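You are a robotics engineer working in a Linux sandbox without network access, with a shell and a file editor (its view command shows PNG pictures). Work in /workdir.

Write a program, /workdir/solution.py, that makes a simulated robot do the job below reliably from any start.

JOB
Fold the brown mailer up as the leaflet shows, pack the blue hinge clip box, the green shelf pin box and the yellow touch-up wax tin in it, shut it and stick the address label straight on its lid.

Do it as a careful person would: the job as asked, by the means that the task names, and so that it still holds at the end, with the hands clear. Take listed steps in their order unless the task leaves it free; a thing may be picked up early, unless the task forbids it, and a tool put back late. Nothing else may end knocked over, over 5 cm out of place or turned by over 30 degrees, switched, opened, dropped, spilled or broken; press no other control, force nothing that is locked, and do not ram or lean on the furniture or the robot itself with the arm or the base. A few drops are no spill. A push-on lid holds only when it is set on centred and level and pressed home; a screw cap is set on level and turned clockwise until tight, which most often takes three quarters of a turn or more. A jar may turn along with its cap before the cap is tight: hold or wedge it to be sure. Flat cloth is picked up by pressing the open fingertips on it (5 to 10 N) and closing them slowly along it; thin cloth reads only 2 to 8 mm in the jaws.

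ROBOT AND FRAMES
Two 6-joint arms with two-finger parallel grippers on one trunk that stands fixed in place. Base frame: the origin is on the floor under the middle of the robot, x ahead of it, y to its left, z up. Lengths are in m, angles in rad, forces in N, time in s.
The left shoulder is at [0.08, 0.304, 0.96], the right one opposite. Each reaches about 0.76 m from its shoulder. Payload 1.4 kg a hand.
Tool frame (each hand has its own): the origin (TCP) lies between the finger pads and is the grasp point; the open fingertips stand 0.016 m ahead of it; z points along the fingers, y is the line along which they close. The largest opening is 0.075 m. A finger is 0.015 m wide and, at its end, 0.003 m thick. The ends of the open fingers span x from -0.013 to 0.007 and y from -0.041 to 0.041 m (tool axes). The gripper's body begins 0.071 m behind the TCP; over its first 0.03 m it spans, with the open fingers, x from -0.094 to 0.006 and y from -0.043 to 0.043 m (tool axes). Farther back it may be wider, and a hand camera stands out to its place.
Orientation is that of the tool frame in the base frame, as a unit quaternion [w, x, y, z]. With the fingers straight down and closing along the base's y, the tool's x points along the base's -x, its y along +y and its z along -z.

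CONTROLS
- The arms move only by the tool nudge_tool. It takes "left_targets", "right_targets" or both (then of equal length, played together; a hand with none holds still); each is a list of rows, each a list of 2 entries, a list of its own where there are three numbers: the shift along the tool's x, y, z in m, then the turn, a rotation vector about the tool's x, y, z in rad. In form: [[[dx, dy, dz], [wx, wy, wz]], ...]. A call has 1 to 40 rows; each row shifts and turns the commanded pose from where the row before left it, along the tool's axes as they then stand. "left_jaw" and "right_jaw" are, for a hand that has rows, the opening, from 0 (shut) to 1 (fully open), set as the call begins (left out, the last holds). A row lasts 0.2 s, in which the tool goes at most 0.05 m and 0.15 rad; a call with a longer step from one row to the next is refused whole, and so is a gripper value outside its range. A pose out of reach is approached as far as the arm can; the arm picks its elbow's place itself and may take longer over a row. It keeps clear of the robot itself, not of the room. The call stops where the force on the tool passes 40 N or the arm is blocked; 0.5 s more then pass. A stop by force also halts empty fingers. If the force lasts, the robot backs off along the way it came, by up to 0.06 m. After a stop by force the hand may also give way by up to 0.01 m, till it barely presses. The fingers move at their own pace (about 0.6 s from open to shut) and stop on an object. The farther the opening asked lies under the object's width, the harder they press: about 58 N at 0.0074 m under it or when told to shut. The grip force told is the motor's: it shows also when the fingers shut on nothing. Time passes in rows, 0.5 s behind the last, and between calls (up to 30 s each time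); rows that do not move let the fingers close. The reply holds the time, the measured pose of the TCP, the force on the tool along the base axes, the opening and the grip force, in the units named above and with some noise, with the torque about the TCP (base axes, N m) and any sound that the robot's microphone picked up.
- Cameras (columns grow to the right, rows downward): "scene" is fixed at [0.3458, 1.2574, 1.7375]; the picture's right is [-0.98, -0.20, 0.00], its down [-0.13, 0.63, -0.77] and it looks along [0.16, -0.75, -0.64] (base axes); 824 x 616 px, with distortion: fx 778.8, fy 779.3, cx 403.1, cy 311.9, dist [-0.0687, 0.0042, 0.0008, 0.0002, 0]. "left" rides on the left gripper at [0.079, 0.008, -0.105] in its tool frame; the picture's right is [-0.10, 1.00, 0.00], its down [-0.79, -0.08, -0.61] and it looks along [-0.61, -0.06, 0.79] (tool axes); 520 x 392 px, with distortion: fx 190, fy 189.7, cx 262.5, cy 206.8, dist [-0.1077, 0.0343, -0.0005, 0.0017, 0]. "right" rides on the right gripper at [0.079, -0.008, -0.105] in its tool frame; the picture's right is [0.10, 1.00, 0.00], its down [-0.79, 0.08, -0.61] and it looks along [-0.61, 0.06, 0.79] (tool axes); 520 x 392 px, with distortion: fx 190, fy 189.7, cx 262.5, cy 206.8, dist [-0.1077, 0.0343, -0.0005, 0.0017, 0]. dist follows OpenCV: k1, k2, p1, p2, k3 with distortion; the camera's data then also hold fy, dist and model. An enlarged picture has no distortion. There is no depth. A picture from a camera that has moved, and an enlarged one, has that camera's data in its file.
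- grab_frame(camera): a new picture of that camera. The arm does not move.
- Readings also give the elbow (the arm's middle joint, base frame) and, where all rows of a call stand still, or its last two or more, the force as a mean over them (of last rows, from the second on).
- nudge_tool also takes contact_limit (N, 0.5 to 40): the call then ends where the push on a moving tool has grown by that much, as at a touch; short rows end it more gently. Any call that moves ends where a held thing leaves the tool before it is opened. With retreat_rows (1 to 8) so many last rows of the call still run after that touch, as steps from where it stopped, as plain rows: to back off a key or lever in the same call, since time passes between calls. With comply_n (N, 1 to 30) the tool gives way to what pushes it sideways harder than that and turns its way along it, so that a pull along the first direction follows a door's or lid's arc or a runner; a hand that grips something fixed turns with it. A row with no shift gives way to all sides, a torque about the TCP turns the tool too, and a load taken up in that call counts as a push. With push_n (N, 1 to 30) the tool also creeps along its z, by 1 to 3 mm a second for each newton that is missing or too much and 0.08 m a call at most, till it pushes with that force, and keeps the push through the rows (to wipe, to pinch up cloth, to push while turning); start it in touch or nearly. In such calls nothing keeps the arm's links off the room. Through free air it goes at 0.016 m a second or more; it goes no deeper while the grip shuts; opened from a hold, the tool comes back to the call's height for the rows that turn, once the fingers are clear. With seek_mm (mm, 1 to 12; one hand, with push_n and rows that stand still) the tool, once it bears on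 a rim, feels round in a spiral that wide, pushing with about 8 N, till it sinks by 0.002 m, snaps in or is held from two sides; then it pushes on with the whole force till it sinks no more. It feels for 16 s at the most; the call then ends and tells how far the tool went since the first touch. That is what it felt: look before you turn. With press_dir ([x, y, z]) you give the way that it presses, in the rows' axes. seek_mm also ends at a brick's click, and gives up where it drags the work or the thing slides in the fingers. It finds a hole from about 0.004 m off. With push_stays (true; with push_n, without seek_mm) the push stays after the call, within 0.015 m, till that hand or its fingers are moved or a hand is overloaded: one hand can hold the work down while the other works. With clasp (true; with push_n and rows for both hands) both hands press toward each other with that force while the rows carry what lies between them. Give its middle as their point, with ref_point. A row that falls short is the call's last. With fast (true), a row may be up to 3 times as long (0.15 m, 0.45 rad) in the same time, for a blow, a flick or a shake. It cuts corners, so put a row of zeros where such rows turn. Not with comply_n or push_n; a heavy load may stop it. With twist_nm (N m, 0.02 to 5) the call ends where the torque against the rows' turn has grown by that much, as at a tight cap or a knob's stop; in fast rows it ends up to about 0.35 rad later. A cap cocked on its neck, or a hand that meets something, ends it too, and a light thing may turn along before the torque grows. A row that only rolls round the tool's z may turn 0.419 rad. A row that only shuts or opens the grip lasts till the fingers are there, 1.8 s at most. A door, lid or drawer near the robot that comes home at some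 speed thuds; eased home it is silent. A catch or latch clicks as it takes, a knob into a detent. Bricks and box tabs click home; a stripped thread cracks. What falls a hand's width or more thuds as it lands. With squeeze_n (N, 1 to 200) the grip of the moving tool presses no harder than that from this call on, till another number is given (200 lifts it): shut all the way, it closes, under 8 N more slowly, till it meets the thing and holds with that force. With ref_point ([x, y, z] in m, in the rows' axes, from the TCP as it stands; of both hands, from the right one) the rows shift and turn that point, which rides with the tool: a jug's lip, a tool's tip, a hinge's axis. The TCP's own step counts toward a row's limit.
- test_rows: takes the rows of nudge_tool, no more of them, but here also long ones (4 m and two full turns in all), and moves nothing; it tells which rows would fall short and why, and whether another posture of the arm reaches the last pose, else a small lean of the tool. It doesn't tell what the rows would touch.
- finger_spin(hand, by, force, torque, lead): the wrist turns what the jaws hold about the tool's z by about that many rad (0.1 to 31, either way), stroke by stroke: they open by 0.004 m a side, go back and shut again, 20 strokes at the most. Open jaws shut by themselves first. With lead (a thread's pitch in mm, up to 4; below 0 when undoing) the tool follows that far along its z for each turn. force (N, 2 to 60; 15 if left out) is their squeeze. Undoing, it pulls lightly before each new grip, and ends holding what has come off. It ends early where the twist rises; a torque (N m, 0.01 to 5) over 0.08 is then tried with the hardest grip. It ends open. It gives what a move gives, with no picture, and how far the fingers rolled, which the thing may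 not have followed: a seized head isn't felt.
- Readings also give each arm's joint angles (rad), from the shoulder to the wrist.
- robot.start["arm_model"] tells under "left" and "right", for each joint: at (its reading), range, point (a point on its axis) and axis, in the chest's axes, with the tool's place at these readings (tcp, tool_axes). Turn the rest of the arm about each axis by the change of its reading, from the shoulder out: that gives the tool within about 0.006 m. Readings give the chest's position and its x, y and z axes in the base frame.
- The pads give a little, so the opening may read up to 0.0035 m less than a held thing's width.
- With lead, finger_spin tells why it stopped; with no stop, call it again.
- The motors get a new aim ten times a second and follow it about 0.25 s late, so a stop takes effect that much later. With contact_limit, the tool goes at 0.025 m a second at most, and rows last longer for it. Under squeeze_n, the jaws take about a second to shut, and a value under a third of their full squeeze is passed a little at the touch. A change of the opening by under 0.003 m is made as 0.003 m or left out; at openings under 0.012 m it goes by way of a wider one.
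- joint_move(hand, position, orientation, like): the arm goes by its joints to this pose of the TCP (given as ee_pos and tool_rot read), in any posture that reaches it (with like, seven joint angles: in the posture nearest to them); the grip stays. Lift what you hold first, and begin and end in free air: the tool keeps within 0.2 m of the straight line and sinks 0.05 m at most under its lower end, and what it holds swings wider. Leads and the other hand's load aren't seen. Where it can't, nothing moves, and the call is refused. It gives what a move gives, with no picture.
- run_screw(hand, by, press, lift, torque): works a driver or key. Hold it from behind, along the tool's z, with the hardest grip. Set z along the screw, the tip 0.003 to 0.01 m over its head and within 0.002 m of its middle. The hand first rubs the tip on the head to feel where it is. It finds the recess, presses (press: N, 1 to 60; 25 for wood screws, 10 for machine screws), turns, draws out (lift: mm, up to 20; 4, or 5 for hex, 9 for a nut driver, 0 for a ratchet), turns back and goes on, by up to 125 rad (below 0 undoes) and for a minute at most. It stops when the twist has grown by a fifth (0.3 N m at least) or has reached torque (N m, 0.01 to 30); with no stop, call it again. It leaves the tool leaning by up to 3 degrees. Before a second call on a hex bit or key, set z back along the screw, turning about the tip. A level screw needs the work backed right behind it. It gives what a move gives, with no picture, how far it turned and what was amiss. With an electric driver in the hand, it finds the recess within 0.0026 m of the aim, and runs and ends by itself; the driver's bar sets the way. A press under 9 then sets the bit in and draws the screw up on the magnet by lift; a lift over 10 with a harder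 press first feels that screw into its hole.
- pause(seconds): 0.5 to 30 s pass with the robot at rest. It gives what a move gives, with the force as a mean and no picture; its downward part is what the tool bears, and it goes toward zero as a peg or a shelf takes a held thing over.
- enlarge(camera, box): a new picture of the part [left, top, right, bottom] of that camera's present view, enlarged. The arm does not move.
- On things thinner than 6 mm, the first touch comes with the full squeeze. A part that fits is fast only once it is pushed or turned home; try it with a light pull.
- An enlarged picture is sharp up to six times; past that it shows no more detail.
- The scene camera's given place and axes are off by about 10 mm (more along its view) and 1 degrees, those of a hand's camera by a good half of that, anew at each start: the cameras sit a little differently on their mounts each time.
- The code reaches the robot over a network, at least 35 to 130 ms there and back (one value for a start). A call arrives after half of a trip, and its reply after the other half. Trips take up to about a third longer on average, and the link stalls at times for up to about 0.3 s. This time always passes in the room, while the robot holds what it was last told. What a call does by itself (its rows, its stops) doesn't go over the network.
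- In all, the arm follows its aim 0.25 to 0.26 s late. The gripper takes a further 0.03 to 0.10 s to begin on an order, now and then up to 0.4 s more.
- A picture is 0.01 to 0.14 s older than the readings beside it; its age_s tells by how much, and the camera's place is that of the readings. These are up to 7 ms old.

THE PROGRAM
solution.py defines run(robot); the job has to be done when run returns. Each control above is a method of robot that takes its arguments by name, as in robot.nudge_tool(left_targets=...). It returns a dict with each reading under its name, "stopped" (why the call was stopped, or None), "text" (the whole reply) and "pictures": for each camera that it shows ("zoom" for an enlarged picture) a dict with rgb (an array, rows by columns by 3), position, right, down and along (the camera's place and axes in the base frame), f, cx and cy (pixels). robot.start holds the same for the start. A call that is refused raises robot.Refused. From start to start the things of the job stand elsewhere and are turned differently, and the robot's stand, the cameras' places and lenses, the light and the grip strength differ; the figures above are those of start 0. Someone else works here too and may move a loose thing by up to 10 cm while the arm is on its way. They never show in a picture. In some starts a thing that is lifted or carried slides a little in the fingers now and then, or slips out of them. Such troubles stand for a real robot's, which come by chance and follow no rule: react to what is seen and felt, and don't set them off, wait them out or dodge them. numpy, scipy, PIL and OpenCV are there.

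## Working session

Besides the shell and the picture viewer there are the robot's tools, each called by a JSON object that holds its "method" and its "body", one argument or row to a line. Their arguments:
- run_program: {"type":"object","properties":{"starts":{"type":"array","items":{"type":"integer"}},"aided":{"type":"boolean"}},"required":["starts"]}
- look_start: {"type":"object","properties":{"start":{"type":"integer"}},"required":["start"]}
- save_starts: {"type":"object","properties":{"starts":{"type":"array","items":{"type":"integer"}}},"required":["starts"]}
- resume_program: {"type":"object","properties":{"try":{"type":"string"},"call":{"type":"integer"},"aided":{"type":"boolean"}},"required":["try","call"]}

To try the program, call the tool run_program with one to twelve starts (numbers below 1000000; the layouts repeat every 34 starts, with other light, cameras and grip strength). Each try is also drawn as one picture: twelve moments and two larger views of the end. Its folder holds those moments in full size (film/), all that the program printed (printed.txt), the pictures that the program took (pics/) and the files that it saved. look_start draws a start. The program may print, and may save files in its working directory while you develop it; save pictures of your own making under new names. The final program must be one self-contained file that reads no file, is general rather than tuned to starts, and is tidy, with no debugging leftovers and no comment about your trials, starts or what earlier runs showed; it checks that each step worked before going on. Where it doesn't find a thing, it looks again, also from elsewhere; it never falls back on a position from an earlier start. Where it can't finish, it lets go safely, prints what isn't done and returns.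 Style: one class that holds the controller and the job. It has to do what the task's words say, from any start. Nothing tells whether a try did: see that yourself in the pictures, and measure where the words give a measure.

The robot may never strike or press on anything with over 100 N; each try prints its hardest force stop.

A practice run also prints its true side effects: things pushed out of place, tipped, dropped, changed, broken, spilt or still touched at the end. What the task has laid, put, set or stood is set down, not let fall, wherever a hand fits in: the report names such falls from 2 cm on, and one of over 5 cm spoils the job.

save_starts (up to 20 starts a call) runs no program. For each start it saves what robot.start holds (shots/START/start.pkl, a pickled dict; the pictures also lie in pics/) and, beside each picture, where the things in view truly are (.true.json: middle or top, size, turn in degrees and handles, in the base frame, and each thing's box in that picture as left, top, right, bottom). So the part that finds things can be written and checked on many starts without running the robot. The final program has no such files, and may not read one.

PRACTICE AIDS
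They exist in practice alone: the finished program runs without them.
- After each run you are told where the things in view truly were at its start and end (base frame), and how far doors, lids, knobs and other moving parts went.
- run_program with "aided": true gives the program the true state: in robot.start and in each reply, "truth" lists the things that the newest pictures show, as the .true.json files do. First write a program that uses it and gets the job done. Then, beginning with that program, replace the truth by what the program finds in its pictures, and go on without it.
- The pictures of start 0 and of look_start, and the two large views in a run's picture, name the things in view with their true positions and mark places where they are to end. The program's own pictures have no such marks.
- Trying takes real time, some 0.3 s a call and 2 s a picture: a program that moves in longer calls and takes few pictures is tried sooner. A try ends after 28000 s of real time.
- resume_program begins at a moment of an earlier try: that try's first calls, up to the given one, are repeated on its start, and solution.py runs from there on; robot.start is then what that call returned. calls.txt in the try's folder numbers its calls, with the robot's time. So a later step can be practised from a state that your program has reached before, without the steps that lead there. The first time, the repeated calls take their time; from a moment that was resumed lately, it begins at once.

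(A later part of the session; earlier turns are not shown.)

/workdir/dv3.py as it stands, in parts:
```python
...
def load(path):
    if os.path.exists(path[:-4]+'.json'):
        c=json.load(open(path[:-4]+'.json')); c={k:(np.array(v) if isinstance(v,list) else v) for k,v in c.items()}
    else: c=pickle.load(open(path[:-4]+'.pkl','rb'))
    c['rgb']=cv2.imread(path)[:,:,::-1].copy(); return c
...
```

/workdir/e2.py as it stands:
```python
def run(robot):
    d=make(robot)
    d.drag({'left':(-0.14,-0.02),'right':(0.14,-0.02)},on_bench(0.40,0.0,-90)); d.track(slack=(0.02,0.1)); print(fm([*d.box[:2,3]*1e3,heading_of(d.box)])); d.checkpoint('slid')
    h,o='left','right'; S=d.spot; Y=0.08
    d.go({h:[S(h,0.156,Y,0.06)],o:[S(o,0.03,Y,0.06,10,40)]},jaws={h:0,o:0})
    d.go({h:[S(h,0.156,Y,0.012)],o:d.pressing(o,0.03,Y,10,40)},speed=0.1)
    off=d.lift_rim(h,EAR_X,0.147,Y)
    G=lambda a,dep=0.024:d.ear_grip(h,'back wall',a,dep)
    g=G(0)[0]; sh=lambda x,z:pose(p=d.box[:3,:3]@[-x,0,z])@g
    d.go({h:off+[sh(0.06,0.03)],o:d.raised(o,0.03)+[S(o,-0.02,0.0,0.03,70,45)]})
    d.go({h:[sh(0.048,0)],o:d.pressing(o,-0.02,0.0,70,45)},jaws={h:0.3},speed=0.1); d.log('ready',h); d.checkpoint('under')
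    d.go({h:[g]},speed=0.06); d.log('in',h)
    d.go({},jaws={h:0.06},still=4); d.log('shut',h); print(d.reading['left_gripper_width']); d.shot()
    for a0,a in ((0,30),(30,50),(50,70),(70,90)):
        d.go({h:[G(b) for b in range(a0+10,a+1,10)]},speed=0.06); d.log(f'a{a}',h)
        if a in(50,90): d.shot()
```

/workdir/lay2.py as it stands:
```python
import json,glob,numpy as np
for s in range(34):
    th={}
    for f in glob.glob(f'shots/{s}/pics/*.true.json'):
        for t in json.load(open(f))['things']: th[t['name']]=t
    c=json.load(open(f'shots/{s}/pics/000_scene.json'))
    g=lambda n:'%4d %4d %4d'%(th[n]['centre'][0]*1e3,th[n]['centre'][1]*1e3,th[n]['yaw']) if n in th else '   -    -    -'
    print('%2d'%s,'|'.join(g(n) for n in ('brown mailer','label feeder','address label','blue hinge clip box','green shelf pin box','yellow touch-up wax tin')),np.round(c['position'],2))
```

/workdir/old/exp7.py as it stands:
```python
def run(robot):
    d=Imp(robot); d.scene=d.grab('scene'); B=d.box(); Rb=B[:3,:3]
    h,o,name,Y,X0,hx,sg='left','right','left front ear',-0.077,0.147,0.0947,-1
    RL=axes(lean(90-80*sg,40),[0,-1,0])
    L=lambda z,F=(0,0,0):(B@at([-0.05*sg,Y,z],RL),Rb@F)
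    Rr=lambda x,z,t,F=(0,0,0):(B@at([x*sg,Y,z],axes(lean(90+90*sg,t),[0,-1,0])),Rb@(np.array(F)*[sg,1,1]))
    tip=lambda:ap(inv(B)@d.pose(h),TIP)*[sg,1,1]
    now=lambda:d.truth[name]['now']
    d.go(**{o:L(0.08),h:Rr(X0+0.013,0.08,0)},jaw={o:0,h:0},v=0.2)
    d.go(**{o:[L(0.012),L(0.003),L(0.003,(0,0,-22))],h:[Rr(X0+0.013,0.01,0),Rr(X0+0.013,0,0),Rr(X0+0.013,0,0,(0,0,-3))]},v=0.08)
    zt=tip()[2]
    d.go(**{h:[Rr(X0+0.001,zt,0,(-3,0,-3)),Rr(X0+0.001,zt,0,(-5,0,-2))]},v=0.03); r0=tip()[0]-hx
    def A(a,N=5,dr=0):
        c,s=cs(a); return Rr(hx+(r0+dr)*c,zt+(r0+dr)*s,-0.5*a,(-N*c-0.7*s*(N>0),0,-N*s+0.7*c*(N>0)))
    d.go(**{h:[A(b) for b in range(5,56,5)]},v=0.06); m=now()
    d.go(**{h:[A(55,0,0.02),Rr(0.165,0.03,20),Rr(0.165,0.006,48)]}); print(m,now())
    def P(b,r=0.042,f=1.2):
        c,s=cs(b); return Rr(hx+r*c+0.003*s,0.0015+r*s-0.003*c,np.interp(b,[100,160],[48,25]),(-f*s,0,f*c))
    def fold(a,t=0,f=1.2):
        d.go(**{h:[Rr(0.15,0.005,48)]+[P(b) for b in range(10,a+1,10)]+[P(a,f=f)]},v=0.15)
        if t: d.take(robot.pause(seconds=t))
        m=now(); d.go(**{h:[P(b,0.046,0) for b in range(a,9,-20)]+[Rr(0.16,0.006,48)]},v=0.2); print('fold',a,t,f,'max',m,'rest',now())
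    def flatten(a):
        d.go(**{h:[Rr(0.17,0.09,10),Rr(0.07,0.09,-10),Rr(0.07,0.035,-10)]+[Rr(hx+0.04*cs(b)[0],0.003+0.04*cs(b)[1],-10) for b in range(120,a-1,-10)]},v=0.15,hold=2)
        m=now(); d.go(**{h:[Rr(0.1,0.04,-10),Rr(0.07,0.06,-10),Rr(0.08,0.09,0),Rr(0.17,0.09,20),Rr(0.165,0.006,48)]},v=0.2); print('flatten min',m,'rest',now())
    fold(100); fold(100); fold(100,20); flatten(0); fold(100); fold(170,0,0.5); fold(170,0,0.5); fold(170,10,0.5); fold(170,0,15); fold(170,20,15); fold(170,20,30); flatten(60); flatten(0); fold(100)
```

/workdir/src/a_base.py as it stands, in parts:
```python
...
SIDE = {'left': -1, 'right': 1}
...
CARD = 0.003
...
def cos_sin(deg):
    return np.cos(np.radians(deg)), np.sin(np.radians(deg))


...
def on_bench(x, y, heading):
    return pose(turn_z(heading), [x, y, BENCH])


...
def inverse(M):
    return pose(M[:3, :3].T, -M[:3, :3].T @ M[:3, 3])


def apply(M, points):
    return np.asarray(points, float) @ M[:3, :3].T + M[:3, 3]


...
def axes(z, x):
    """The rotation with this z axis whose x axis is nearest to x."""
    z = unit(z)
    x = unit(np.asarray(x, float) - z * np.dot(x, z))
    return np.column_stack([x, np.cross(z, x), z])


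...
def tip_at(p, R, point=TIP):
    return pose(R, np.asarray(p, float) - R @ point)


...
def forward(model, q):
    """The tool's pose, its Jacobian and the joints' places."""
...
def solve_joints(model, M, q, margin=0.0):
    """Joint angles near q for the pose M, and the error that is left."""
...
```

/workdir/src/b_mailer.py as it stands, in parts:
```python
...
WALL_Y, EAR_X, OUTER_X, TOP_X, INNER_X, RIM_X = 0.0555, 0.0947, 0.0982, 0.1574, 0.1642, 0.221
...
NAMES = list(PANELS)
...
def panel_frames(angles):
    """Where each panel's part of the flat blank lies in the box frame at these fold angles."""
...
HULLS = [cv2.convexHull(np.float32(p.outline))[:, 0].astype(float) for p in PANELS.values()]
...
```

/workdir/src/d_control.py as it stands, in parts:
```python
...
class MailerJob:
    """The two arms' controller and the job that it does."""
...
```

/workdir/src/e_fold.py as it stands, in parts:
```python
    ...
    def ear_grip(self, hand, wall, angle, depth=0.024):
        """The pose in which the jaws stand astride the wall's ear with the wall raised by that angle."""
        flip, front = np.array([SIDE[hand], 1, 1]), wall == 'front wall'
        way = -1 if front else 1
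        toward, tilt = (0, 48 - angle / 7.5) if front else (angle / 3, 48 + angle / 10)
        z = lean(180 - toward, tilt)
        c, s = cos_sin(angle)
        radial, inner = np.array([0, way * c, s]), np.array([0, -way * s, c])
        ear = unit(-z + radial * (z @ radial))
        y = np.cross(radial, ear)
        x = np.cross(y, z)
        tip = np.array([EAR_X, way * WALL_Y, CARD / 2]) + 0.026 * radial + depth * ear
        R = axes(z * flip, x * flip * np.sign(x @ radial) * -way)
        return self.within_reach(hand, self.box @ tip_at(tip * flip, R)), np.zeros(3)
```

```bash
cd /workdir && cat src/c_vision.py dv3.py
```

```text
# ---------------------------------------------------------------- pictures

def make_view(picture):
    """A picture with its camera, its log brightness, how brown it is and where it shows the dark hands."""
    rgb = picture['rgb']
    told = pose(nearest_rotation(np.column_stack([picture[k] for k in ('right', 'down', 'along')])),
                picture['position'])
    log = np.log(cv2.GaussianBlur(rgb.astype(np.float32), (0, 0), 0.7) + 4)
    bright = log.mean(2)
    brown = cv2.GaussianBlur(log[..., 0] - 0.5 * log[..., 1] - 0.5 * log[..., 2], (0, 0), 0.7)
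    level, block = np.percentile(bright, 75), np.ones((7, 7), np.uint8)
    dark = ((bright < level - 0.85) & (brown < np.percentile(brown, 75) - 0.08)) | (bright < level - 1.3)
    dark = cv2.dilate(cv2.morphologyEx(np.uint8(dark), cv2.MORPH_OPEN, block), block)
    return SimpleNamespace(
        rgb=rgb, told=told, prior=told, pose=told, size=np.array(rgb.shape[1::-1]),
        focal=np.array([picture['f'], picture.get('fy', picture['f'])]), centre=np.array([picture['cx'], picture['cy']]),
        dist=np.array(picture.get('dist', np.zeros(5)), float), layers=np.dstack([bright, brown, np.float32(dark)]))


def project(view, points):
    d = (np.asarray(points, float) - view.pose[:3, 3]) @ view.pose[:3, :3]
    depth = np.maximum(d[..., 2], 1e-3)
    x, y = d[..., 0] / depth, d[..., 1] / depth
    k1, k2, p1, p2, _ = view.dist
    r2 = np.minimum(x * x + y * y, 6)
    g = 1 + k1 * r2 + k2 * r2 * r2
    return np.stack([x * g + 2 * p1 * x * y + p2 * (r2 + 2 * x * x),
                     y * g + p1 * (r2 + 2 * y * y) + 2 * p2 * x * y], -1) * view.focal + view.centre


def in_picture(view, uv, margin=4):
    return ((uv > margin) & (uv < view.size - 1 - margin)).all(-1)


def sample(image, uv, fill=1):
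    flat = np.clip(uv, -1e4, 1e4).astype(np.float32).reshape(uv.shape[0], -1, 2)
    out = cv2.remap(image, flat[..., 0], flat[..., 1], cv2.INTER_LINEAR, borderValue=(fill,) * 4)
    return out.reshape(uv.shape[:-1] + image.shape[2:])


def level_grid(x_range, y_range, z, cell):
    """Points of a level plane, rows along x and columns along y."""
    x, y = np.meshgrid(np.arange(*x_range, cell), np.arange(*y_range, cell), indexing='ij')
    return np.dstack([x, y, np.full_like(x, z)])


def blank_candidates(view, count=10, cell=0.005):
    """Poses at which the flat blank's outline lies best on the steps from bench colour to card colour."""
    grid = level_grid((-0.05, 0.95), (-0.55, 0.65), BENCH, cell)
    layers = sample(view.layers, project(view, grid))
    seen = np.float32(layers[..., 2] < 0.05)
    weight = cv2.GaussianBlur(seen, (0, 0), 1.2)
    brown = cv2.GaussianBlur(layers[..., 1] * seen, (0, 0), 1.2) / (weight + 1e-3)
    slope = np.dstack(np.gradient(brown)) * (weight > 0.6)[..., None]
    slope = cv2.GaussianBlur(slope / np.hypot(np.linalg.norm(slope, axis=2), 0.008)[..., None], (0, 0), 1.2)
    cut = RIMS.kind == CUT
    middle, outward = (RIMS.a + RIMS.b)[cut] / 2, RIMS.outward[cut]
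    spectra = [np.fft.rfft2(slope[..., i]) for i in range(2)]
    headings, scores = np.arange(-180, 180, 5), []
    for heading in headings:
        R = turn_z(heading)[:2, :2]
        stamp = np.zeros(slope.shape)
        np.add.at(stamp, tuple((np.round(middle @ R.T / cell).astype(int) % slope.shape[:2]).T), -outward @ R.T)
        scores.append(np.fft.irfft2(sum(spectra[i] * np.conj(np.fft.rfft2(stamp[..., i])) for i in range(2)),
                                    slope.shape[:2]))
    scores = np.array(scores)
    scores[:, (np.abs(grid[..., 0] - 0.43) > 0.27) | (np.abs(grid[..., 1] - 0.06) > 0.36)] = -np.inf
    found = []
    for _ in range(count):
        k, i, j = np.unravel_index(scores.argmax(), scores.shape)
        found.append(on_bench(*grid[i, j, :2], headings[k]))
        scores[np.abs(wrap(headings - headings[k])) < 8, max(i - 3, 0):i + 4, max(j - 3, 0):j + 4] = -np.inf
    return found


def visible_rims(view, frames):
    """The rim pieces that the view shows: index, ends, kind and on which side of them the card lies."""
    eye, M = view.pose[:3, 3], frames[RIMS.panel]
    to_eye = np.einsum('nji,nj->ni', M[:, :3, :3], eye - M[:, :3, 3])
    to_eye -= np.c_[(RIMS.a + RIMS.b) / 2, np.full(len(M), CARD / 2)]
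    from_above, facing = to_eye[:, 2] > 0, (to_eye[:, :2] * RIMS.outward).sum(1) > 0
    bent = (M[:, :3, 2] * frames[RIMS.beyond][:, :3, 2]).sum(1) < np.cos(np.radians(12))
    kind = np.where((RIMS.kind == CREASE) & bent, FOLD, RIMS.kind)
    height = np.where(from_above ^ (facing & (kind == CUT)), CARD, 0)
    a, b = (np.einsum('nij,nj->ni', M[:, :3, :3], np.c_[end, height]) + M[:, :3, 3] for end in (RIMS.a, RIMS.b))
    middle = (a + b) / 2
    k = np.nonzero(in_picture(view, project(view, a)) & in_picture(view, project(view, b))
                   & ((middle - eye) @ view.pose[:3, 2] > 0.03) & ((kind != CREASE) | (RIMS.beyond < RIMS.panel))
                   & (np.abs(to_eye[:, 2]) > 0.06 * np.linalg.norm(to_eye, axis=1)))[0]
    k = k[~behind_card(middle[k], eye, frames)]
    return k, a[k], b[k], kind[k], np.where(from_above[k], 1, -1)


def edge_strength(view, a, b, kind, side, reach):
    """How much each line across a rim piece looks like that rim, pixel by pixel, and whether it is in the clear."""
    ua, ub = project(view, a), project(view, b)
    length = np.linalg.norm(ub - ua, axis=1)
    normal = (ub - ua)[:, ::-1] * [1, -1] / np.maximum(length, 1e-6)[:, None]
    uv = (ua[:, None, None] + (ub - ua)[:, None, None] * np.linspace(0.1, 0.9, 5)[:, None, None]
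          + normal[:, None, None] * np.arange(-reach - 3, reach + 4)[:, None])
    bright, brown, dark = np.moveaxis(sample(view.layers, uv).mean(1), 2, 0)
    step = np.abs(bright[:, 4:-2] - bright[:, 2:-4])
    colour = (brown[:, 4:-2] - brown[:, 2:-4]) * side[:, None]
    groove = (bright[:, 6:] + bright[:, :-6]) / 2 - (bright[:, 2:-4] + bright[:, 3:-3] + bright[:, 4:-2]) / 3

    def level(x):
        return np.maximum(x, 0) / (1 + np.maximum(x, 0))
    kind = kind[:, None]
    strength = np.where(kind == CUT, 0.6 * level(colour / 0.02) + 0.4 * level(step / 0.08),
                        np.where((kind == CREASE) | (kind == SLIT), level(groove / 0.03), level(step / 0.06)))
    return strength, dark[:, 3:-3] < 0.1, normal, np.clip(length / 6, 0.2, 1.5)


def fit_mailer(views, box, angles, free=None, box_slack=(0.01, 0.05), camera_slack=(0.002, 0.006),
               widths=(12, 9, 6, 4, 3, 2, 1.5, 1.5)):
    """Moves the box, the free creases (name: slack in degrees) and the cameras till the rims lie on the edges seen."""
    free, angles = free or {}, dict(angles)
    first = 3 + len(free)
    slack = np.r_[box_slack[0], box_slack, np.radians(list(free.values())),
                  np.tile(np.repeat(camera_slack, 3), len(views))]
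    moved = np.zeros(len(slack))
    result = SimpleNamespace(box=box, angles=angles, score=0, count=0, poses=[v.prior for v in views])
    for view in views:
        view.pose = view.prior
    for width in widths:
        local, reach, parts = panel_frames(angles), int(2.5 * width + 2), []
        frames = np.array([box @ local[n] for n in NAMES])
        for i, view in enumerate(views):
            k, a, b, kind, side = visible_rims(view, frames)
            if len(k) < 3:
                continue
            strength, clear, normal, weight = edge_strength(view, a, b, kind, side, reach)
            P = (a + b) / 2
            G = np.stack([((project(view, P + e) - project(view, P)) * normal).sum(1) for e in np.eye(3) * 1e-4], 1) * 1e4
            J = np.zeros((len(k), len(slack)))
            J[:, :2], J[:, 2] = G[:, :2], np.cross(P - box[:3, 3], G)[:, 2]
            for c, name in enumerate(free):
                M, panel = box @ local[name], PANELS[name]
                lever = np.cross(P - apply(M, [*panel.point, CARD / 2]), G)
                J[:, 3 + c] = CARRIES[name][RIMS.panel[k]] * (lever @ M[:3, :3] @ [*panel.axis, 0])
            J[:, first + 6 * i:first + 6 * i + 6] = -np.c_[G, np.cross(P - view.pose[:3, 3], G)]
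            parts.append((J, strength ** 2 * clear, weight, clear[:, reach], k))
        if not parts:
            return result
        J, strength, weight, clear, k = (np.concatenate(x) for x in zip(*parts))
        offsets, step = np.arange(-reach, reach + 1), np.zeros(len(slack))
        for _ in range(6):
            near = np.exp(-0.5 * ((offsets - (J @ step)[:, None]) / width) ** 2)
            mass = (strength * near).sum(1)
            target = (strength * near * offsets).sum(1) / (mass + 1e-9)
            w = weight * mass / (mass + 0.03 * near.sum(1) + 0.1) / (width ** 2 + 1) / 2
            information = J.T @ (w[:, None] * J) + np.diag(slack ** -2.0)
            step = np.linalg.solve(information, J.T @ (w * target) - moved / slack ** 2)
        moved += step
        box = pose(rexp(UP * step[2]) @ box[:3, :3], box[:3, 3] + [*step[:2], 0])
        for c, name in enumerate(free):
            angles[name] = angles.get(name, 0) + np.degrees(step[3 + c])
        for view, c in zip(views, step[first:].reshape(-1, 6)):
            view.pose = pose(rexp(c[3:]) @ view.pose[:3, :3], view.pose[:3, 3] + c[:3])
    hit = np.sqrt((strength * (np.abs(offsets - (J @ step)[:, None]) < 1.6)).max(1))
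    weight = weight * clear
    result.box, result.poses, result.covariance = box, [v.pose for v in views], np.linalg.inv(information)
    result.score, result.count = (hit * weight).sum() / (weight.sum() + 5), weight.sum()
    result.hit, result.weight, result.panel = hit, weight, RIMS.panel[k]
    return result


def locate_blank(view):
    """The flat blank anywhere in a view whose camera is known only roughly."""
    fits = [fit_mailer([view], box, {}, box_slack=(0.03, 0.15), camera_slack=(0.012, 0.05),
                       widths=(9, 7, 5, 4, 3, 2, 1.5, 1.5)) for box in blank_candidates(view)]
    return max(fits, key=lambda f: (f.score - 0.3) * f.count)


import json,glob,pickle,sys,time,os
for _f in ('a_base','b_mailer','c_vision'): exec(open(f'/workdir/src/{_f}.py').read())
np.set_printoptions(precision=4,suppress=True,linewidth=200)
def load(path):
    if os.path.exists(path[:-4]+'.json'):
        c=json.load(open(path[:-4]+'.json')); c={k:(np.array(v) if isinstance(v,list) else v) for k,v in c.items()}
    else: c=pickle.load(open(path[:-4]+'.pkl','rb'))
    c['rgb']=cv2.imread(path)[:,:,::-1].copy(); return c
def truth(s):
    th={}
    for f in glob.glob(f'/workdir/shots/{s%34}/pics/*.true.json'):
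        for t in json.load(open(f))['things']: th[t['name']]=t
    return th
def sheet(ims,cols,f='/workdir/v/a.png'):
    h=max(i.shape[0] for i in ims); w=max(i.shape[1] for i in ims)
    ims=[cv2.copyMakeBorder(i,0,h-i.shape[0],0,w-i.shape[1],0) for i in ims]
    ims=list(ims)+[ims[0]*0]*(-len(ims)%cols); cv2.imwrite(f,np.vstack([np.hstack(ims[i:i+cols]) for i in range(0,len(ims),cols)]))
def draw(v,B,ang,scale=1.0,text=''):
    im=cv2.resize(v.rgb[:,:,::-1],None,fx=scale,fy=scale,interpolation=cv2.INTER_CUBIC if scale>=1 else cv2.INTER_AREA); L=panel_frames(ang)
    if B is not None:
      k,A,Bq,kind,_=visible_rims(v,np.array([B@L[n] for n in NAMES]))
      for a,b,c in zip(project(v,A),project(v,Bq),kind):
        a,b=a+(b-a)*0.25,b-(b-a)*0.25
        cv2.line(im,tuple(np.int32(((a+.5)*scale-.5)*16)),tuple(np.int32(((b+.5)*scale-.5)*16)),[(255,0,0),(0,160,0),(0,0,255),(255,0,255),(0,255,255)][c],1,cv2.LINE_AA,4)
    cv2.putText(im,text,(2,14),0,0.5,(0,0,255),1)
    return im
```

View /workdir/start0/pics/000_scene.png

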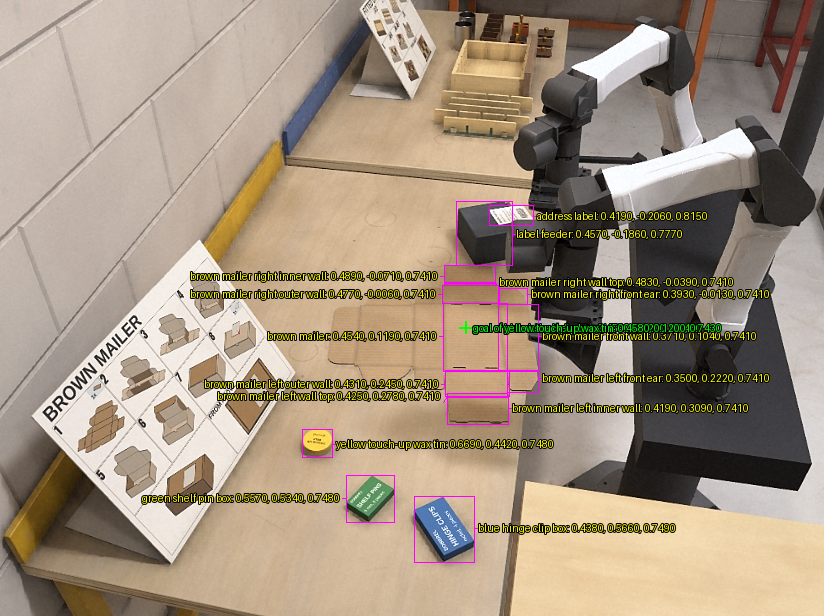

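```bash
cd /workdir && ls runs | tail -8 && ls runs/030_start32 runs/030_start32/* | head -40 && cat runs/030_start32/printed.txt && python3 lay2.py | head -40 && ls v
```

```text
025_start30
026_start24
026_start28
026_start32
027_start32
028_start32
029_start32
030_start32
runs/030_start32/calls.txt
runs/030_start32/ck_slid.pkl
runs/030_start32/ck_under.pkl
runs/030_start32/film.png
runs/030_start32/p032_left.pkl
runs/030_start32/p032_left.png
runs/030_start32/p033_right.pkl
runs/030_start32/p033_right.png
runs/030_start32/p043_scene.pkl
runs/030_start32/p043_scene.png
runs/030_start32/p046_scene.pkl
runs/030_start32/p046_scene.png
runs/030_start32/p049_scene.pkl
runs/030_start32/p049_scene.png
runs/030_start32/printed.txt
runs/030_start32/solution.py

runs/030_start32:
calls.txt
ck_slid.pkl
ck_under.pkl
film
film.png
p032_left.pkl
p032_left.png
p033_right.pkl
p033_right.png
p043_scene.pkl
p043_scene.png
p046_scene.pkl
p046_scene.png
p049_scene.pkl
p049_scene.png
pics
printed.txt
solution.py

runs/030_start32/film:
00_41s.png
01_47s.png
 30 dragged l tip[-140 -23 3] err[0 -3 0] F[-2 -4 -8]  dbox[-4 2 0]
 30 dragged r tip[139 -25 3] err[-1 -5 0] F[-4 0 -9]  dbox[-4 2 0]
 33 track 0.62 n713  |  dbox[-3 1 1]
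[401 1 -91]
== slid call 33 t=47
 37 rim l tip[-146 78 -0] err[3 -2 1] F[4 0 -2]  dbox[-3 1 1]
 38 lifted l tip[-95 75 42] err[29 -5 1] F[-0 0 3] lbe=16 dbox[-3 1 1]
 40 ready l tip[-160 81 16] err[0 -0 -1] F[-0 0 0] lbe=16 dbox[-3 1 1]
== under call 40 t=64
 41 in l tip[-116 82 15] err[-3 1 -3] F[1 0 -0] lbe=24 dbox[-3 1 1]
 42 shut l tip[-113 81 17] err[-1 -0 -0] F[0 -0 -0] lbe=37 dbox[-3 1 1]
0.0043
 44 a30 l tip[-112 75 25] err[1 4 -3] F[-1 -1 0] bw=16 lbe=41 dbox[-3 1 1]
   !! 45 stopped in row 4 (left hand): the held thing left the tool; the commanded pose is now the measured one
 45 a50 l tip[-114 62 29] err[0 0 0] F[0 0 0] bw=38 lbe=39 dbox[-3 1 -0]
 47 a70 l tip[-117 52 29] err[-2 -0 -1] F[2 1 -2] bw=56 lbe=38 dbox[-3 1 -0] tilt1
 48 a90 l tip[-120 43 26] err[-4 -0 -2] F[3 3 -4] bw=77 lbe=36 dbox[-2 2 -1] tilt1
 0  454  119  -80| 457 -186  -62| 419 -206  -62| 438  566  -50| 557  534 -115| 669  442    1 [0.35 1.26 1.74]
 1  353  119  -93|   -    -    -| 341 -273  -97| 417  512 -102| 340  408  164| 479  364   93 [-0.05  0.84  1.42]
 2  440   25 -105| 512 -208  -59| 475 -230  -59| 376  500  -57| 312  257   71| 381  376 -171 [0.12 0.76 1.48]
 3  424    2 -120| 393 -290  -70| 353 -305  -70| 464  300  -30| 318  218   -6| 624  415 -108 [0.26 0.82 1.54]
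 4  456   28 -124| 505 -375 -104| 463 -364 -104| 387  346  -17| 557  414    2| 681  241   37 [0.07 1.15 2.15]
 5  487  -29  -89|   -    -    -| 650 -299  -87| 533  279   75| 560  418    2| 678  250  -14 [ 0.1  -0.63  1.98]
 6  449   90 -118| 402 -274 -123| 366 -250 -123| 447  474  -12| 649  360 -144| 460  376  112 [ 0.17 -0.73  1.86]
 7  380  152 -106| 437 -216  -56| 401 -240  -56| 466  436   83| 556  320 -125| 434  551  126 [0.3  0.95 1.39]
 8  434   33  -84|   -    -    -| 487 -321  -54| 500  410 -137| 577  298 -100| 675  327 -100 [ 0.2  -0.73  1.41]
 9  447   55   44| 545 -159 -121| 508 -137 -121| 353  416  -25| 508  307  -73| 391  588  -90 [0.3  1.24 1.69]
10  470   67   32|   -    -    -| 398 -235  -90| 416  519  111| 579  287   16| 539  435 -160 [-0.16  1.02  1.73]
11  442  117 -107| 518 -223  -92| 475 -221  -92| 616  362  111| 464  453  -31| 606  498  168 [ 0.02 -0.38  1.69]
12  423   19 -101|   -    -    -| 356 -330  -72| 485  284    0| 593  292  -86| 307  270   59 [0.02 0.81 1.38]
13  468   19 -135|   -    -    -| 445 -311  -73| 536  340 -139| 374  229  -25| 530  241  -60 [ 0.2  -0.56  1.56]
14  446  123  -95|   -    -    -| 410 -239 -106| 427  548  131| 539  379  -59| 693  381  156 [-0.36  0.9   1.64]
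15  391  137  -76|   -    -    -| 378 -259 -101| 562  490  -32| 293  543 -123| 588  388  146 [0.34 0.98 1.47]
16  331   23  -93|   -    -    -| 357 -288  -74| 360  388 -153| 547  272  -73| 502  376  161 [-0.24  1.02  1.64]
17  371  103 -131|   -    -    -| 330 -253  -93| 251  304  -79| 292  486  118| 494  362  -60 [0.22 0.96 1.41]
18  453  106  -80|   -    -    -| 511 -230  -55| 531  438   72| 641  383   76| 679  478  -63 [0.24 0.84 1.43]
19  402  119 -117| 366 -219 -128| 332 -193 -128| 386  524   51| 397  388  127| 554  484   42 [0.12 0.93 1.93]
20  338   79  -58|   -    -    -| 481 -259  -71| 392  402 -162| 237  407  133| 532  401   16 [0.01 0.89 1.42]
21  324  -24 -124|   -    -    -| 370 -344  -74| 302  427   74| 470  329  -39| 341  206   45 [-0.04  0.7   1.53]
22  444  111  -75| 412 -221 -114| 372 -203 -114| 458  461  -98| 574  350 -172| 518  571   34 [0.19 0.77 1.62]
23  416   94 -120| 495 -246 -106| 454 -233 -106| 404  356 -144| 494  487  171| 636  317    7 [-0.02 -0.31  1.7 ]
24  443    5  -82|   -    -    -| 505 -356  -82| 383  284 -169| 466  402  -51| 595  241 -149 [0.32 0.14 1.83]
25  411    0  -70| 568 -277  -99| 526 -270  -99| 379  345 -170| 616  361   20| 503  251  -27 [0.05 0.77 1.45]
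26  457  189 -105|   -    -    -| 634 -223  -94| 485  461   78| 631  352 -111| 574  478   36 [ 0.39 -0.91  1.65]
27  376   -8 -115|   -    -    -| 412 -392  -55| 255  378 -150| 409  402  162| 297  261  -42 [-0.76  0.97  1.79]
28  401  -54 -101|   -    -    -| 403 -402  -64| 355  276    5| 547  373  -63| 520  214   33 [0.26 0.66 1.6 ]
29  465   16  -99|   -    -    -| 515 -344  -60| 428  357 -170| 651  292  142| 533  382  103 [0.35 0.99 1.84]
30  384    5  -91| 414 -335 -106| 372 -323 -106| 622  304 -120| 424  417  -22| 523  319 -141 [ 0.11 -0.11  1.81]
31  483  141  -88| 521 -236  -56| 485 -260  -56| 429  468  103| 543  506 -175| 662  352   97 [0.4  0.74 1.66]
32  418   -9  -96| 565 -336 -111| 525 -321 -111| 505  387  174| 487  286   15| 572  260 -102 [0.34 0.68 1.63]
33  408  162  -57| 512 -154  -63| 473 -174  -63| 425  444  -67| 371  539  -11| 525  496  133 [-0.29  0.96  1.64]
a.png
b.png
cal.pkl
cal2.pkl
```

```bash
cd /workdir && cat > clr.py <<'EOF'
# offline clearance / reach checker
import glob,pickle,types
for _f in sorted(glob.glob('/workdir/src/[a-x]_*.py')): pass
exec(''.join(open(f).read() for f in sorted(glob.glob('/workdir/src/[a-x]_*.py'))))
np.set_printoptions(precision=3,suppress=True,linewidth=200)
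from scipy.spatial import cKDTree
def fm(v,n=0): return '['+' '.join(f'{x:.{n}f}' for x in v)+']'
def job(x=0.40,y=0.0,h=-90):
    st=pickle.load(open('/workdir/shots/32/start.pkl','rb'))
    j=MailerJob(types.SimpleNamespace(start=st)); j.box=on_bench(x,y,h); return j
def _box(x0,x1,y0,y1,z0,z1,s=0.004):
    g=np.stack(np.meshgrid(*[np.linspace(a,b,max(2,int((b-a)/s)+1)) for a,b in((x0,x1),(y0,y1),(z0,z1))],indexing='ij'),-1)
    m=np.ones(g.shape[:3],bool); m[1:-1,1:-1,1:-1]=False; return g[m]
def _finger():
    P=[]
    for z in np.arange(0.016,-0.06,-0.002):
        x0=np.interp(-z,[-0.014,0.028,0.04,0.045],[-0.007,-0.05,-0.07,-0.092]); t=np.interp(-z,[-0.016,0.01,0.02,0.04],[0.0025,0.007,0.013,0.025])
        for x in np.linspace(x0,0.006,max(4,int((0.006-x0)/0.003))):
            for y in np.linspace(0,t,2+int(t/0.004)): P.append((x,y,z))
    return np.array(P)
FING=_finger(); a=np.linspace(0,6.28,36)
PARTS=dict(palm=_box(-0.094,0.007,-0.045,0.045,-0.1,-0.06),motor=np.array([(-0.044+0.03*np.cos(t),0.03*np.sin(t),z) for t in a for z in np.arange(-0.22,-0.1,0.005)]),
           cam=np.r_[_box(0.074,0.1,-0.02,0.02,-0.131,-0.1),_box(0.0,0.08,-0.012,0.012,-0.135,-0.12)])
def cloud(M,jaw):
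    w=jaw*0.0375; F=FING+[0,w,0]; tip=F[:,2]>0.002
    c=dict(tipP=F[tip],tipM=F[tip]*[1,-1,1],finP=F[~tip],finM=F[~tip]*[1,-1,1],**PARTS); return {k:apply(M,v) for k,v in c.items()}
def panel_dist(P,fr,hull):
    p=apply(inverse(fr),P); d=np.roll(hull,-1,0)-hull; d/=np.linalg.norm(d,axis=1)[:,None]
    out=np.maximum(0,-(d[:,0]*(p[:,None,1]-hull[:,1])-d[:,1]*(p[:,None,0]-hull[:,0])).min(1))
    return np.hypot(out,p[:,2]-CARD/2).min()-CARD/2
SH=lambda k:''.join(w[0] for w in k.split()) if ' ' in k else k
def clear(j,hand,M,jaw,ang,thr=0.004,other=None,q0=None):
    if isinstance(M,tuple): M=M[0]
    c=cloud(inverse(j.box)@M,jaw); fr=panel_frames(ang); o=[]
    for k,P in c.items():
        if P[:,2].min()<thr+0.003: o.append(f'{k}-bench:{P[:,2].min()*1e3:.0f}')
        for n,h in zip(NAMES,HULLS):
            d=panel_dist(P,fr[n],h)
            if d<thr and abs(fr[n][2,2])<0.9999: o.append(f'{k}-{SH(n)}:{d*1e3:.0f}')
    if other is not None:
        A=np.vstack(list(c.values())); B=np.vstack(list(cloud(inverse(j.box)@(other[0][0] if isinstance(other[0],tuple) else other[0]),other[1]).values())); o.append(f'other:{cKDTree(A).query(B)[0].min()*1e3:.0f}')
    arm=j.arms[hand]; q,e=solve_joints(arm.model,M,arm.q); 
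    if e>1e-3:
        q2,e2=solve_joints(arm.model,M,arm.model.at)
        if e2<e: q,e=q2,e2; o.append('JUMP')
    arm.q=q; lim=arm.model.limits; mg=np.minimum(q-lim[:,0],lim[:,1]-q); W=forward(arm.model,q)[2]
    return f"q{fm(np.degrees(q))} m{np.degrees(mg.min()):.0f}@{mg.argmin()} {'IKERR%.0f'%(e*1e3) if e>1e-3 else ''} w{fm(W[4]*1e3)} tilt{np.degrees(np.arccos(-M[2,2])):.0f} "+' '.join(o)
if __name__=='__main__':
    j=job(); m=j.arms['left'].model; print(np.degrees(m.limits)); print(forward(m,m.at)[2]); print(m.axes); print(m.tool)
EOF
python3 clr.py
```

```text
[[-148.  173.]
 [ -88.  118.]
 [   2.  175.]
 [ -88.   88.]
 [   2.  178.]
 [-118.  118.]]
[[0.06  0.3   0.919]
 [0.08  0.296 0.96 ]
 [0.115 0.289 1.222]
 [0.357 0.24  1.269]
 [0.396 0.232 1.196]
 [0.358 0.24  1.16 ]]
[[ 0.     0.    -1.   ]
 [ 0.199  0.98   0.   ]
 [ 0.199  0.98   0.   ]
 [ 0.199  0.98   0.   ]
 [ 0.98  -0.199  0.002]
 [-0.003 -0.004  1.   ]]
[[-1.     0.002  0.003  0.314]
 [ 0.002  1.     0.004  0.24 ]
 [-0.003  0.005 -1.     1.029]
 [ 0.     0.     0.     1.   ]]
```

```bash
cd /workdir && cat > t7.py <<'EOF'
exec(open('/workdir/clr.py').read().split("if __name__")[0])
def grip(j,hand,wall,th,e,beta,d,r,motor=1):
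    flip=np.array([SIDE[hand],1,1]); way=-1 if wall=='front wall' else 1
    c,s=cos_sin(th); radial=np.array([0,way*c,s]); inner=np.array([0,-way*s,c]); ce,se=cos_sin(e); ear=np.array([ce,0,0])+se*inner
    cb,sb=cos_sin(beta); z=-cb*ear-sb*radial; x=-(cb*radial-sb*ear)*motor
    tip=np.array([EAR_X,way*WALL_Y,CARD/2])+r*radial+d*ear
    return j.box@tip_at(tip*flip,axes(z*flip,x*flip))
for X0 in (0.40,):
  j=job(X0)
  for wall,ear in (('back wall','left back ear'),('front wall','left front ear')):
   for motor in (1,-1):
    print(wall,motor)
    for th,e,b in ((0,42,0),(30,38,5),(50,25,20),(70,8,33),(90,0,35),(110,0,35),(130,0,35),(145,0,35),(145,0,45),(145,0,60)):
        M=grip(j,'left',wall,th,e,b,0.024,0.028,motor)
        print(' ',th,e,b,clear(j,'left',M,0.05,{wall:th,ear:e}).replace('tipP-lbe:0','').replace('tipM-lbe:0',''))
EOF
python3 t7.py | sed -E 's/(tip|fin)[PM]-l[bf]e:-?[0-9]+//g; s/  +/ /g'
```

```text
back wall 1
 0 42 0 q[6 60 77 36 42 9] m40@4 w[565 244 884] tilt48 
 30 38 5 q[6 45 107 -1 41 3] m39@4 w[503 250 912] tilt55 
 50 25 20 q[6 48 99 15 33 -26] m31@4 w[518 255 903] tilt59 
 70 8 33 q[7 52 88 38 34 -63] m32@4 w[530 242 904] tilt57 finP-lw:-1 palm-lw:-0
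 90 0 35 q[8 43 104 22 36 -76] m34@4 w[494 238 917] tilt55 finP-lw:0 finM-lw:0 palm-lw:-1
 110 0 35 q[10 35 127 -13 39 -76] m37@4 w[431 238 920] tilt57 finP-lw:0 finM-lw:0 palm-lw:-1 cam-bench:6
 130 0 35 q[11 39 143 -52 43 -77] m32@2 w[373 238 900] tilt64 finP-lw:0 finM-lw:0 palm-lw:-1 cam-bench:-2
 145 0 35 q[12 52 148 -83 46 -80] m5@3 w[336 239 873] tilt71 finP-lw:0 finM-lw:0 palm-bench:2 palm-lw:-1 cam-bench:-8
 145 0 45 q[19 49 151 -83 61 -78] m5@3 w[319 211 884] tilt66 finP-lw:0 finM-lw:0 palm-lw:-1
 145 0 60 q[29 44 152 -76 85 -74] m12@3 w[303 163 895] tilt60 finP-lid:0 finP-lw:0 finM-lid:0 finM-lw:0 palm-lid:-1 palm-lw:-1
back wall -1
 0 42 0 q[9 43 112 15 43 -118] m0@5 IKERR173 w[465 236 892] tilt48 
 30 38 5 q[9 42 133 -26 42 -118] m0@5 IKERR201 w[405 248 875] tilt55 finM-bench:4 palm-bench:-1
 50 25 20 q[2 51 115 2 32 118] m0@5 IKERR104 w[456 287 841] tilt59 finP-bench:6 finM-bench:-11 palm-bench:-16 JUMP
 70 8 33 q[1 58 95 34 34 106] m12@5 w[500 292 832] tilt57 finP-bench:-6 finM-bench:-15 palm-bench:-15
 90 0 35 q[1 55 100 23 35 92] m26@5 w[495 292 840] tilt55 finP-bench:-9 finM-bench:-9 palm-bench:-3
 110 0 35 q[1 50 117 -9 35 92] m26@5 w[459 292 847] tilt57 finP-bench:-18 finM-bench:-8 palm-bench:-18
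 130 0 35 q[1 53 129 -43 36 92] m26@5 w[423 292 842] tilt64 finP-bench:-24 finM-bench:-6 palm-bench:-31
 145 0 35 q[1 60 132 -69 36 91] m19@3 w[398 292 830] tilt71 finP-bench:-27 finM-bench:-3 palm-bench:-38
 145 0 45 q[4 56 140 -73 49 93] m15@3 w[373 276 847] tilt66 finP-bench:-16 palm-bench:-26
 145 0 60 q[11 51 148 -77 70 97] m11@3 w[341 243 869] tilt60 finP-bench:0 palm-bench:-8
front wall 1
 0 42 0 q[15 25 155 -17 44 -118] m0@5 IKERR142 w[300 234 894] tilt48 JUMP
 30 38 5 q[11 30 133 25 36 -118] m0@5 IKERR136 w[363 243 894] tilt55 JUMP
 50 25 20 q[9 28 140 6 31 -118] m0@5 IKERR28 w[357 252 895] tilt59 
 70 8 33 q[12 24 147 -15 37 -84] m28@2 w[344 239 919] tilt57 
 90 0 35 q[11 27 136 2 37 -71] m35@4 w[382 236 920] tilt55 
 110 0 35 q[9 40 113 34 33 -74] m31@4 w[441 237 895] tilt57 cam-bench:6
 130 0 35 q[8 58 87 64 30 -77] m24@3 w[486 238 851] tilt64 cam-bench:-2
 145 0 35 q[8 74 65 88 29 -81] m0@3 IKERR2 w[509 240 809] tilt71 palm-bench:2 cam-bench:-8
 145 0 45 q[11 77 54 88 37 -80] m0@3 IKERR39 w[536 210 819] tilt66 JUMP
 145 0 60 q[16 90 18 88 48 -77] m0@3 IKERR160 w[592 151 859] tilt60 JUMP
front wall -1
 0 42 0 q[10 35 131 3 43 15] m41@4 w[398 241 887] tilt48 
 30 38 5 q[7 50 109 35 36 17] m34@4 w[446 255 844] tilt55 finP-bench:4 palm-bench:-1
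 50 25 20 q[3 48 120 17 31 41] m29@4 w[420 283 833] tilt59 finP-bench:-11 finM-bench:6 palm-bench:-16
 70 8 33 q[1 43 135 -9 34 78] m32@4 w[378 292 844] tilt57 finP-bench:-15 finM-bench:-6 palm-bench:-15
 90 0 35 q[1 43 132 3 35 93] m25@5 w[384 292 840] tilt55 finP-bench:-9 finM-bench:-9 palm-bench:-3
 110 0 35 q[1 51 116 32 35 92] m26@5 w[415 292 821] tilt57 finP-bench:-8 finM-bench:-18 palm-bench:-18
 130 0 35 q[1 62 98 59 34 92] m26@5 w[438 292 791] tilt64 finP-bench:-6 finM-bench:-24 palm-bench:-31
 145 0 35 q[1 72 84 78 34 91] m10@3 w[447 292 765] tilt71 finP-bench:-3 finM-bench:-27 palm-bench:-38
 145 0 45 q[3 73 77 83 42 93] m5@3 w[472 277 783] tilt66 finM-bench:-16 palm-bench:-26
 145 0 60 q[7 75 64 88 54 95] m0@3 IKERR25 w[511 243 802] tilt60 finM-bench:0 palm-bench:-8 JUMP
```

```bash
cd /workdir
cat > t7.py <<'EOF'
exec(open('/workdir/clr.py').read().split("if __name__")[0])
def grip(j,hand,wall,th,e,beta,d,r,motor=1):
    flip=np.array([SIDE[hand],1,1]); way=-1 if wall=='front wall' else 1
    c,s=cos_sin(th); radial=np.array([0,way*c,s]); inner=np.array([0,-way*s,c]); ce,se=cos_sin(e); ear=np.array([ce,0,0])+se*inner
    cb,sb=cos_sin(beta); z=-cb*ear-sb*radial; x=-(cb*radial-sb*ear)*motor
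    tip=np.array([EAR_X,way*WALL_Y,CARD/2])+r*radial+d*ear
    return j.box@tip_at(tip*flip,axes(z*flip,x*flip))
for X0,Y0 in ((0.40,0.0),(0.40,0.12),(0.43,0.06)):
    j=job(X0,Y0); print(X0,Y0)
    wall,ear='back wall','left back ear'
    for th,e,b in ((0,45,0),(0,55,28),(45,35,28),(70,15,28),(90,0,28),(110,-8,28),(130,-15,28),(148,-20,28),(148,-30,28),(148,-20,35),(148,-12,35)):
        M=grip(j,'left',wall,th,e,b,0.032,0.03,1)
        print(' ',th,e,b,clear(j,'left',M,0.05,{wall:th,ear:e}))
    wall,ear='front wall','left front ear'
    for th,e,b in ((30,20,50),(40,15,50),(40,15,40),(90,0,45),(120,-25,45),(148,-45,45),(148,-55,45)):
        M=grip(j,'left',wall,th,e,b,0.025,0.035,1)
        print(' f',th,e,b,clear(j,'left',M,0.05,{wall:th,ear:e,'back wall':88}))
EOF
python3 t7.py | sed -E 's/(tip|fin)[PM]-l[bf]e:-?[0-9]+//g; s/  +/ /g'
```

```text
0.4 0.0
 0 45 0 q[7 59 75 39 45 9] m43@4 w[568 242 898] tilt45 
 0 55 28 q[11 96 2 88 54 -5] m0@2 IKERR55 w[615 193 884] tilt44 JUMP
 45 35 28 q[8 48 90 31 45 -22] m43@4 w[532 231 928] tilt46 JUMP
 70 15 28 q[5 45 102 18 32 -50] m30@4 w[504 258 911] tilt59 finP-lw:2 cam-bench:7
 90 0 28 q[5 45 104 22 28 -80] m26@4 w[494 264 901] tilt62 finP-lw:1 finM-lw:1 cam-bench:-3
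 110 -8 28 q[5 40 115 10 30 -96] m22@5 w[464 262 904] tilt61 finM-lw:1 cam-bench:-1
 130 -15 28 q[7 36 127 -7 34 -108] m10@5 w[427 257 904] tilt60 finM-lw:2
 148 -20 28 q[8 36 139 -30 38 -116] m2@5 w[389 252 896] tilt60 finM-lw:3
 148 -30 28 q[10 32 132 -10 44 -118] m0@5 IKERR30 w[406 238 913] tilt51 JUMP
 148 -20 35 q[12 35 144 -41 47 -109] m9@5 w[369 236 903] tilt57 finM-lw:-1 palm-lw:4
 148 -12 35 q[11 42 147 -59 45 -99] m19@5 w[353 243 890] tilt63 finM-lw:-1 palm-lw:3
 f 30 20 50 q[39 44 173 -88 83 -88] m0@3 IKERR22 w[205 184 902] tilt55 JUMP
 f 40 15 50 q[34 29 171 -70 76 -82] m4@2 w[229 186 924] tilt52 
 f 40 15 40 q[24 31 170 -69 58 -89] m5@2 w[250 216 917] tilt56 
 f 90 0 45 q[16 22 133 9 47 -68] m42@2 w[381 208 946] tilt45 
 f 120 -25 45 q[16 32 116 26 50 -36] m48@4 w[434 196 940] tilt40 
 f 148 -45 45 q[16 51 86 56 55 -17] m32@3 w[500 171 910] tilt37 finP-lw:-1 finM-lid:-1 finM-lw:-1 palm-lid:-1 palm-lw:-1 motor-lw:-1
 f 148 -55 45 q[19 48 88 54 61 -6] m34@3 w[493 153 924] tilt30 finP-lw:-1 finM-lid:-1 finM-lw:-1 palm-lid:-1 palm-lw:-1 motor-lw:-1
0.4 0.12
 0 45 0 q[-8 64 66 58 46 -11] m30@3 w[567 372 888] tilt45 
 0 55 28 q[-2 92 9 88 60 -18] m0@3 IKERR66 w[623 315 882] tilt44 
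 45 35 28 q[-7 52 83 51 44 -44] m37@3 w[533 361 916] tilt46 JUMP
 70 15 28 q[-11 52 89 52 32 -82] m30@4 w[504 389 893] tilt59 finP-lw:2 cam-bench:7
 90 0 28 q[-12 54 88 61 30 -115] m3@5 w[491 395 880] tilt62 finP-lw:1 finM-lw:1 cam-bench:-3
 110 -8 28 q[-13 47 100 50 30 -118] m0@5 IKERR53 w[462 393 883] tilt61 finM-lw:1 cam-bench:-1 JUMP
 130 -15 28 q[-13 40 115 33 31 -118] m0@5 IKERR99 w[427 388 886] tilt60 finM-lw:2
 148 -20 28 q[-14 36 129 11 30 -118] m0@5 IKERR125 w[390 381 881] tilt60 finM-lw:3
 148 -30 28 q[-11 33 126 19 39 -118] m0@5 IKERR141 w[404 365 903] tilt51 JUMP
 148 -20 35 q[-12 33 138 -9 35 -118] m0@5 IKERR80 w[374 367 890] tilt57 finM-lw:-1 palm-lw:4
 148 -12 35 q[-14 37 141 -21 29 -118] m0@5 IKERR50 w[363 376 875] tilt63 finM-lw:-1 palm-lw:3 JUMP
 f 30 20 50 q[-8 41 175 -79 48 -118] m0@2 IKERR28 w[236 324 899] tilt55 JUMP
 f 40 15 50 q[-8 20 174 -46 47 -118] m0@5 w[241 325 914] tilt52 
 f 40 15 40 q[-15 20 165 -20 36 -118] m0@5 IKERR60 w[261 355 899] tilt56 
 f 90 0 45 q[-8 25 128 35 46 -101] m17@5 w[383 343 931] tilt45 
 f 120 -25 45 q[-5 34 113 44 51 -62] m44@3 w[435 330 929] tilt40 
 f 148 -45 45 q[-0 50 88 65 60 -36] m23@3 w[499 302 903] tilt37 finP-lw:-1 finM-lid:-1 finM-lw:-1 palm-lid:-1 palm-lw:-1 motor-lw:-1
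 f 148 -55 45 q[2 46 92 60 65 -24] m28@3 w[493 284 918] tilt30 finP-lw:-1 finM-lid:-1 finM-lw:-1 palm-lid:-1 palm-lw:-1 motor-lw:-1
0.43 0.06
 0 45 0 q[-1 68 57 55 45 -1] m33@3 w[598 307 893] tilt45 
 0 55 28 q[4 95 2 88 57 -12] m0@2 IKERR75 w[625 256 888] tilt44 JUMP
 45 35 28 q[0 55 76 46 44 -33] m42@4 w[563 296 922] tilt46 JUMP
 70 15 28 q[-3 52 87 39 31 -66] m29@4 w[535 324 902] tilt59 finP-lw:2 cam-bench:7
 90 0 28 q[-4 53 87 47 28 -98] m20@5 w[525 330 890] tilt62 finP-lw:1 finM-lw:1 cam-bench:-3
 110 -8 28 q[-4 47 100 35 29 -114] m4@5 w[495 328 893] tilt61 finM-lw:1 cam-bench:-1
 130 -15 28 q[-3 41 114 16 31 -118] m0@5 IKERR29 w[460 324 894] tilt60 finM-lw:2
 148 -20 28 q[-3 38 128 -8 33 -118] m0@5 IKERR51 w[422 318 888] tilt60 finM-lw:3 JUMP
 148 -30 28 q[-0 36 123 7 40 -118] m0@5 IKERR83 w[436 302 908] tilt51 JUMP
 148 -20 35 q[-0 36 135 -23 40 -118] m0@5 IKERR17 w[403 302 898] tilt57 finM-lw:-1 palm-lw:4
 148 -12 35 q[-2 40 140 -40 36 -112] m6@5 w[389 309 884] tilt63 finM-lw:-1 palm-lw:3
 f 30 20 50 q[15 41 173 -84 64 -103] m2@2 w[242 251 905] tilt55 
 f 40 15 50 q[13 26 169 -59 60 -98] m6@2 w[265 254 921] tilt52 
 f 40 15 40 q[4 25 164 -46 44 -108] m10@5 w[287 285 911] tilt56 
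 f 90 0 45 q[4 27 124 25 45 -84] m34@5 w[414 275 939] tilt45 
 f 120 -25 45 q[5 37 107 39 50 -50] m48@4 w[466 263 934] tilt40 
 f 148 -45 45 q[8 56 76 66 57 -27] m22@3 w[530 237 906] tilt37 finP-lw:-1 finM-lid:-1 finM-lw:-1 palm-lid:-1 palm-lw:-1 motor-lw:-1
 f 148 -55 45 q[10 52 80 62 63 -16] m26@3 w[523 219 921] tilt30 finP-lw:-1 finM-lid:-1 finM-lw:-1 palm-lid:-1 palm-lw:-1 motor-lw:-1
```

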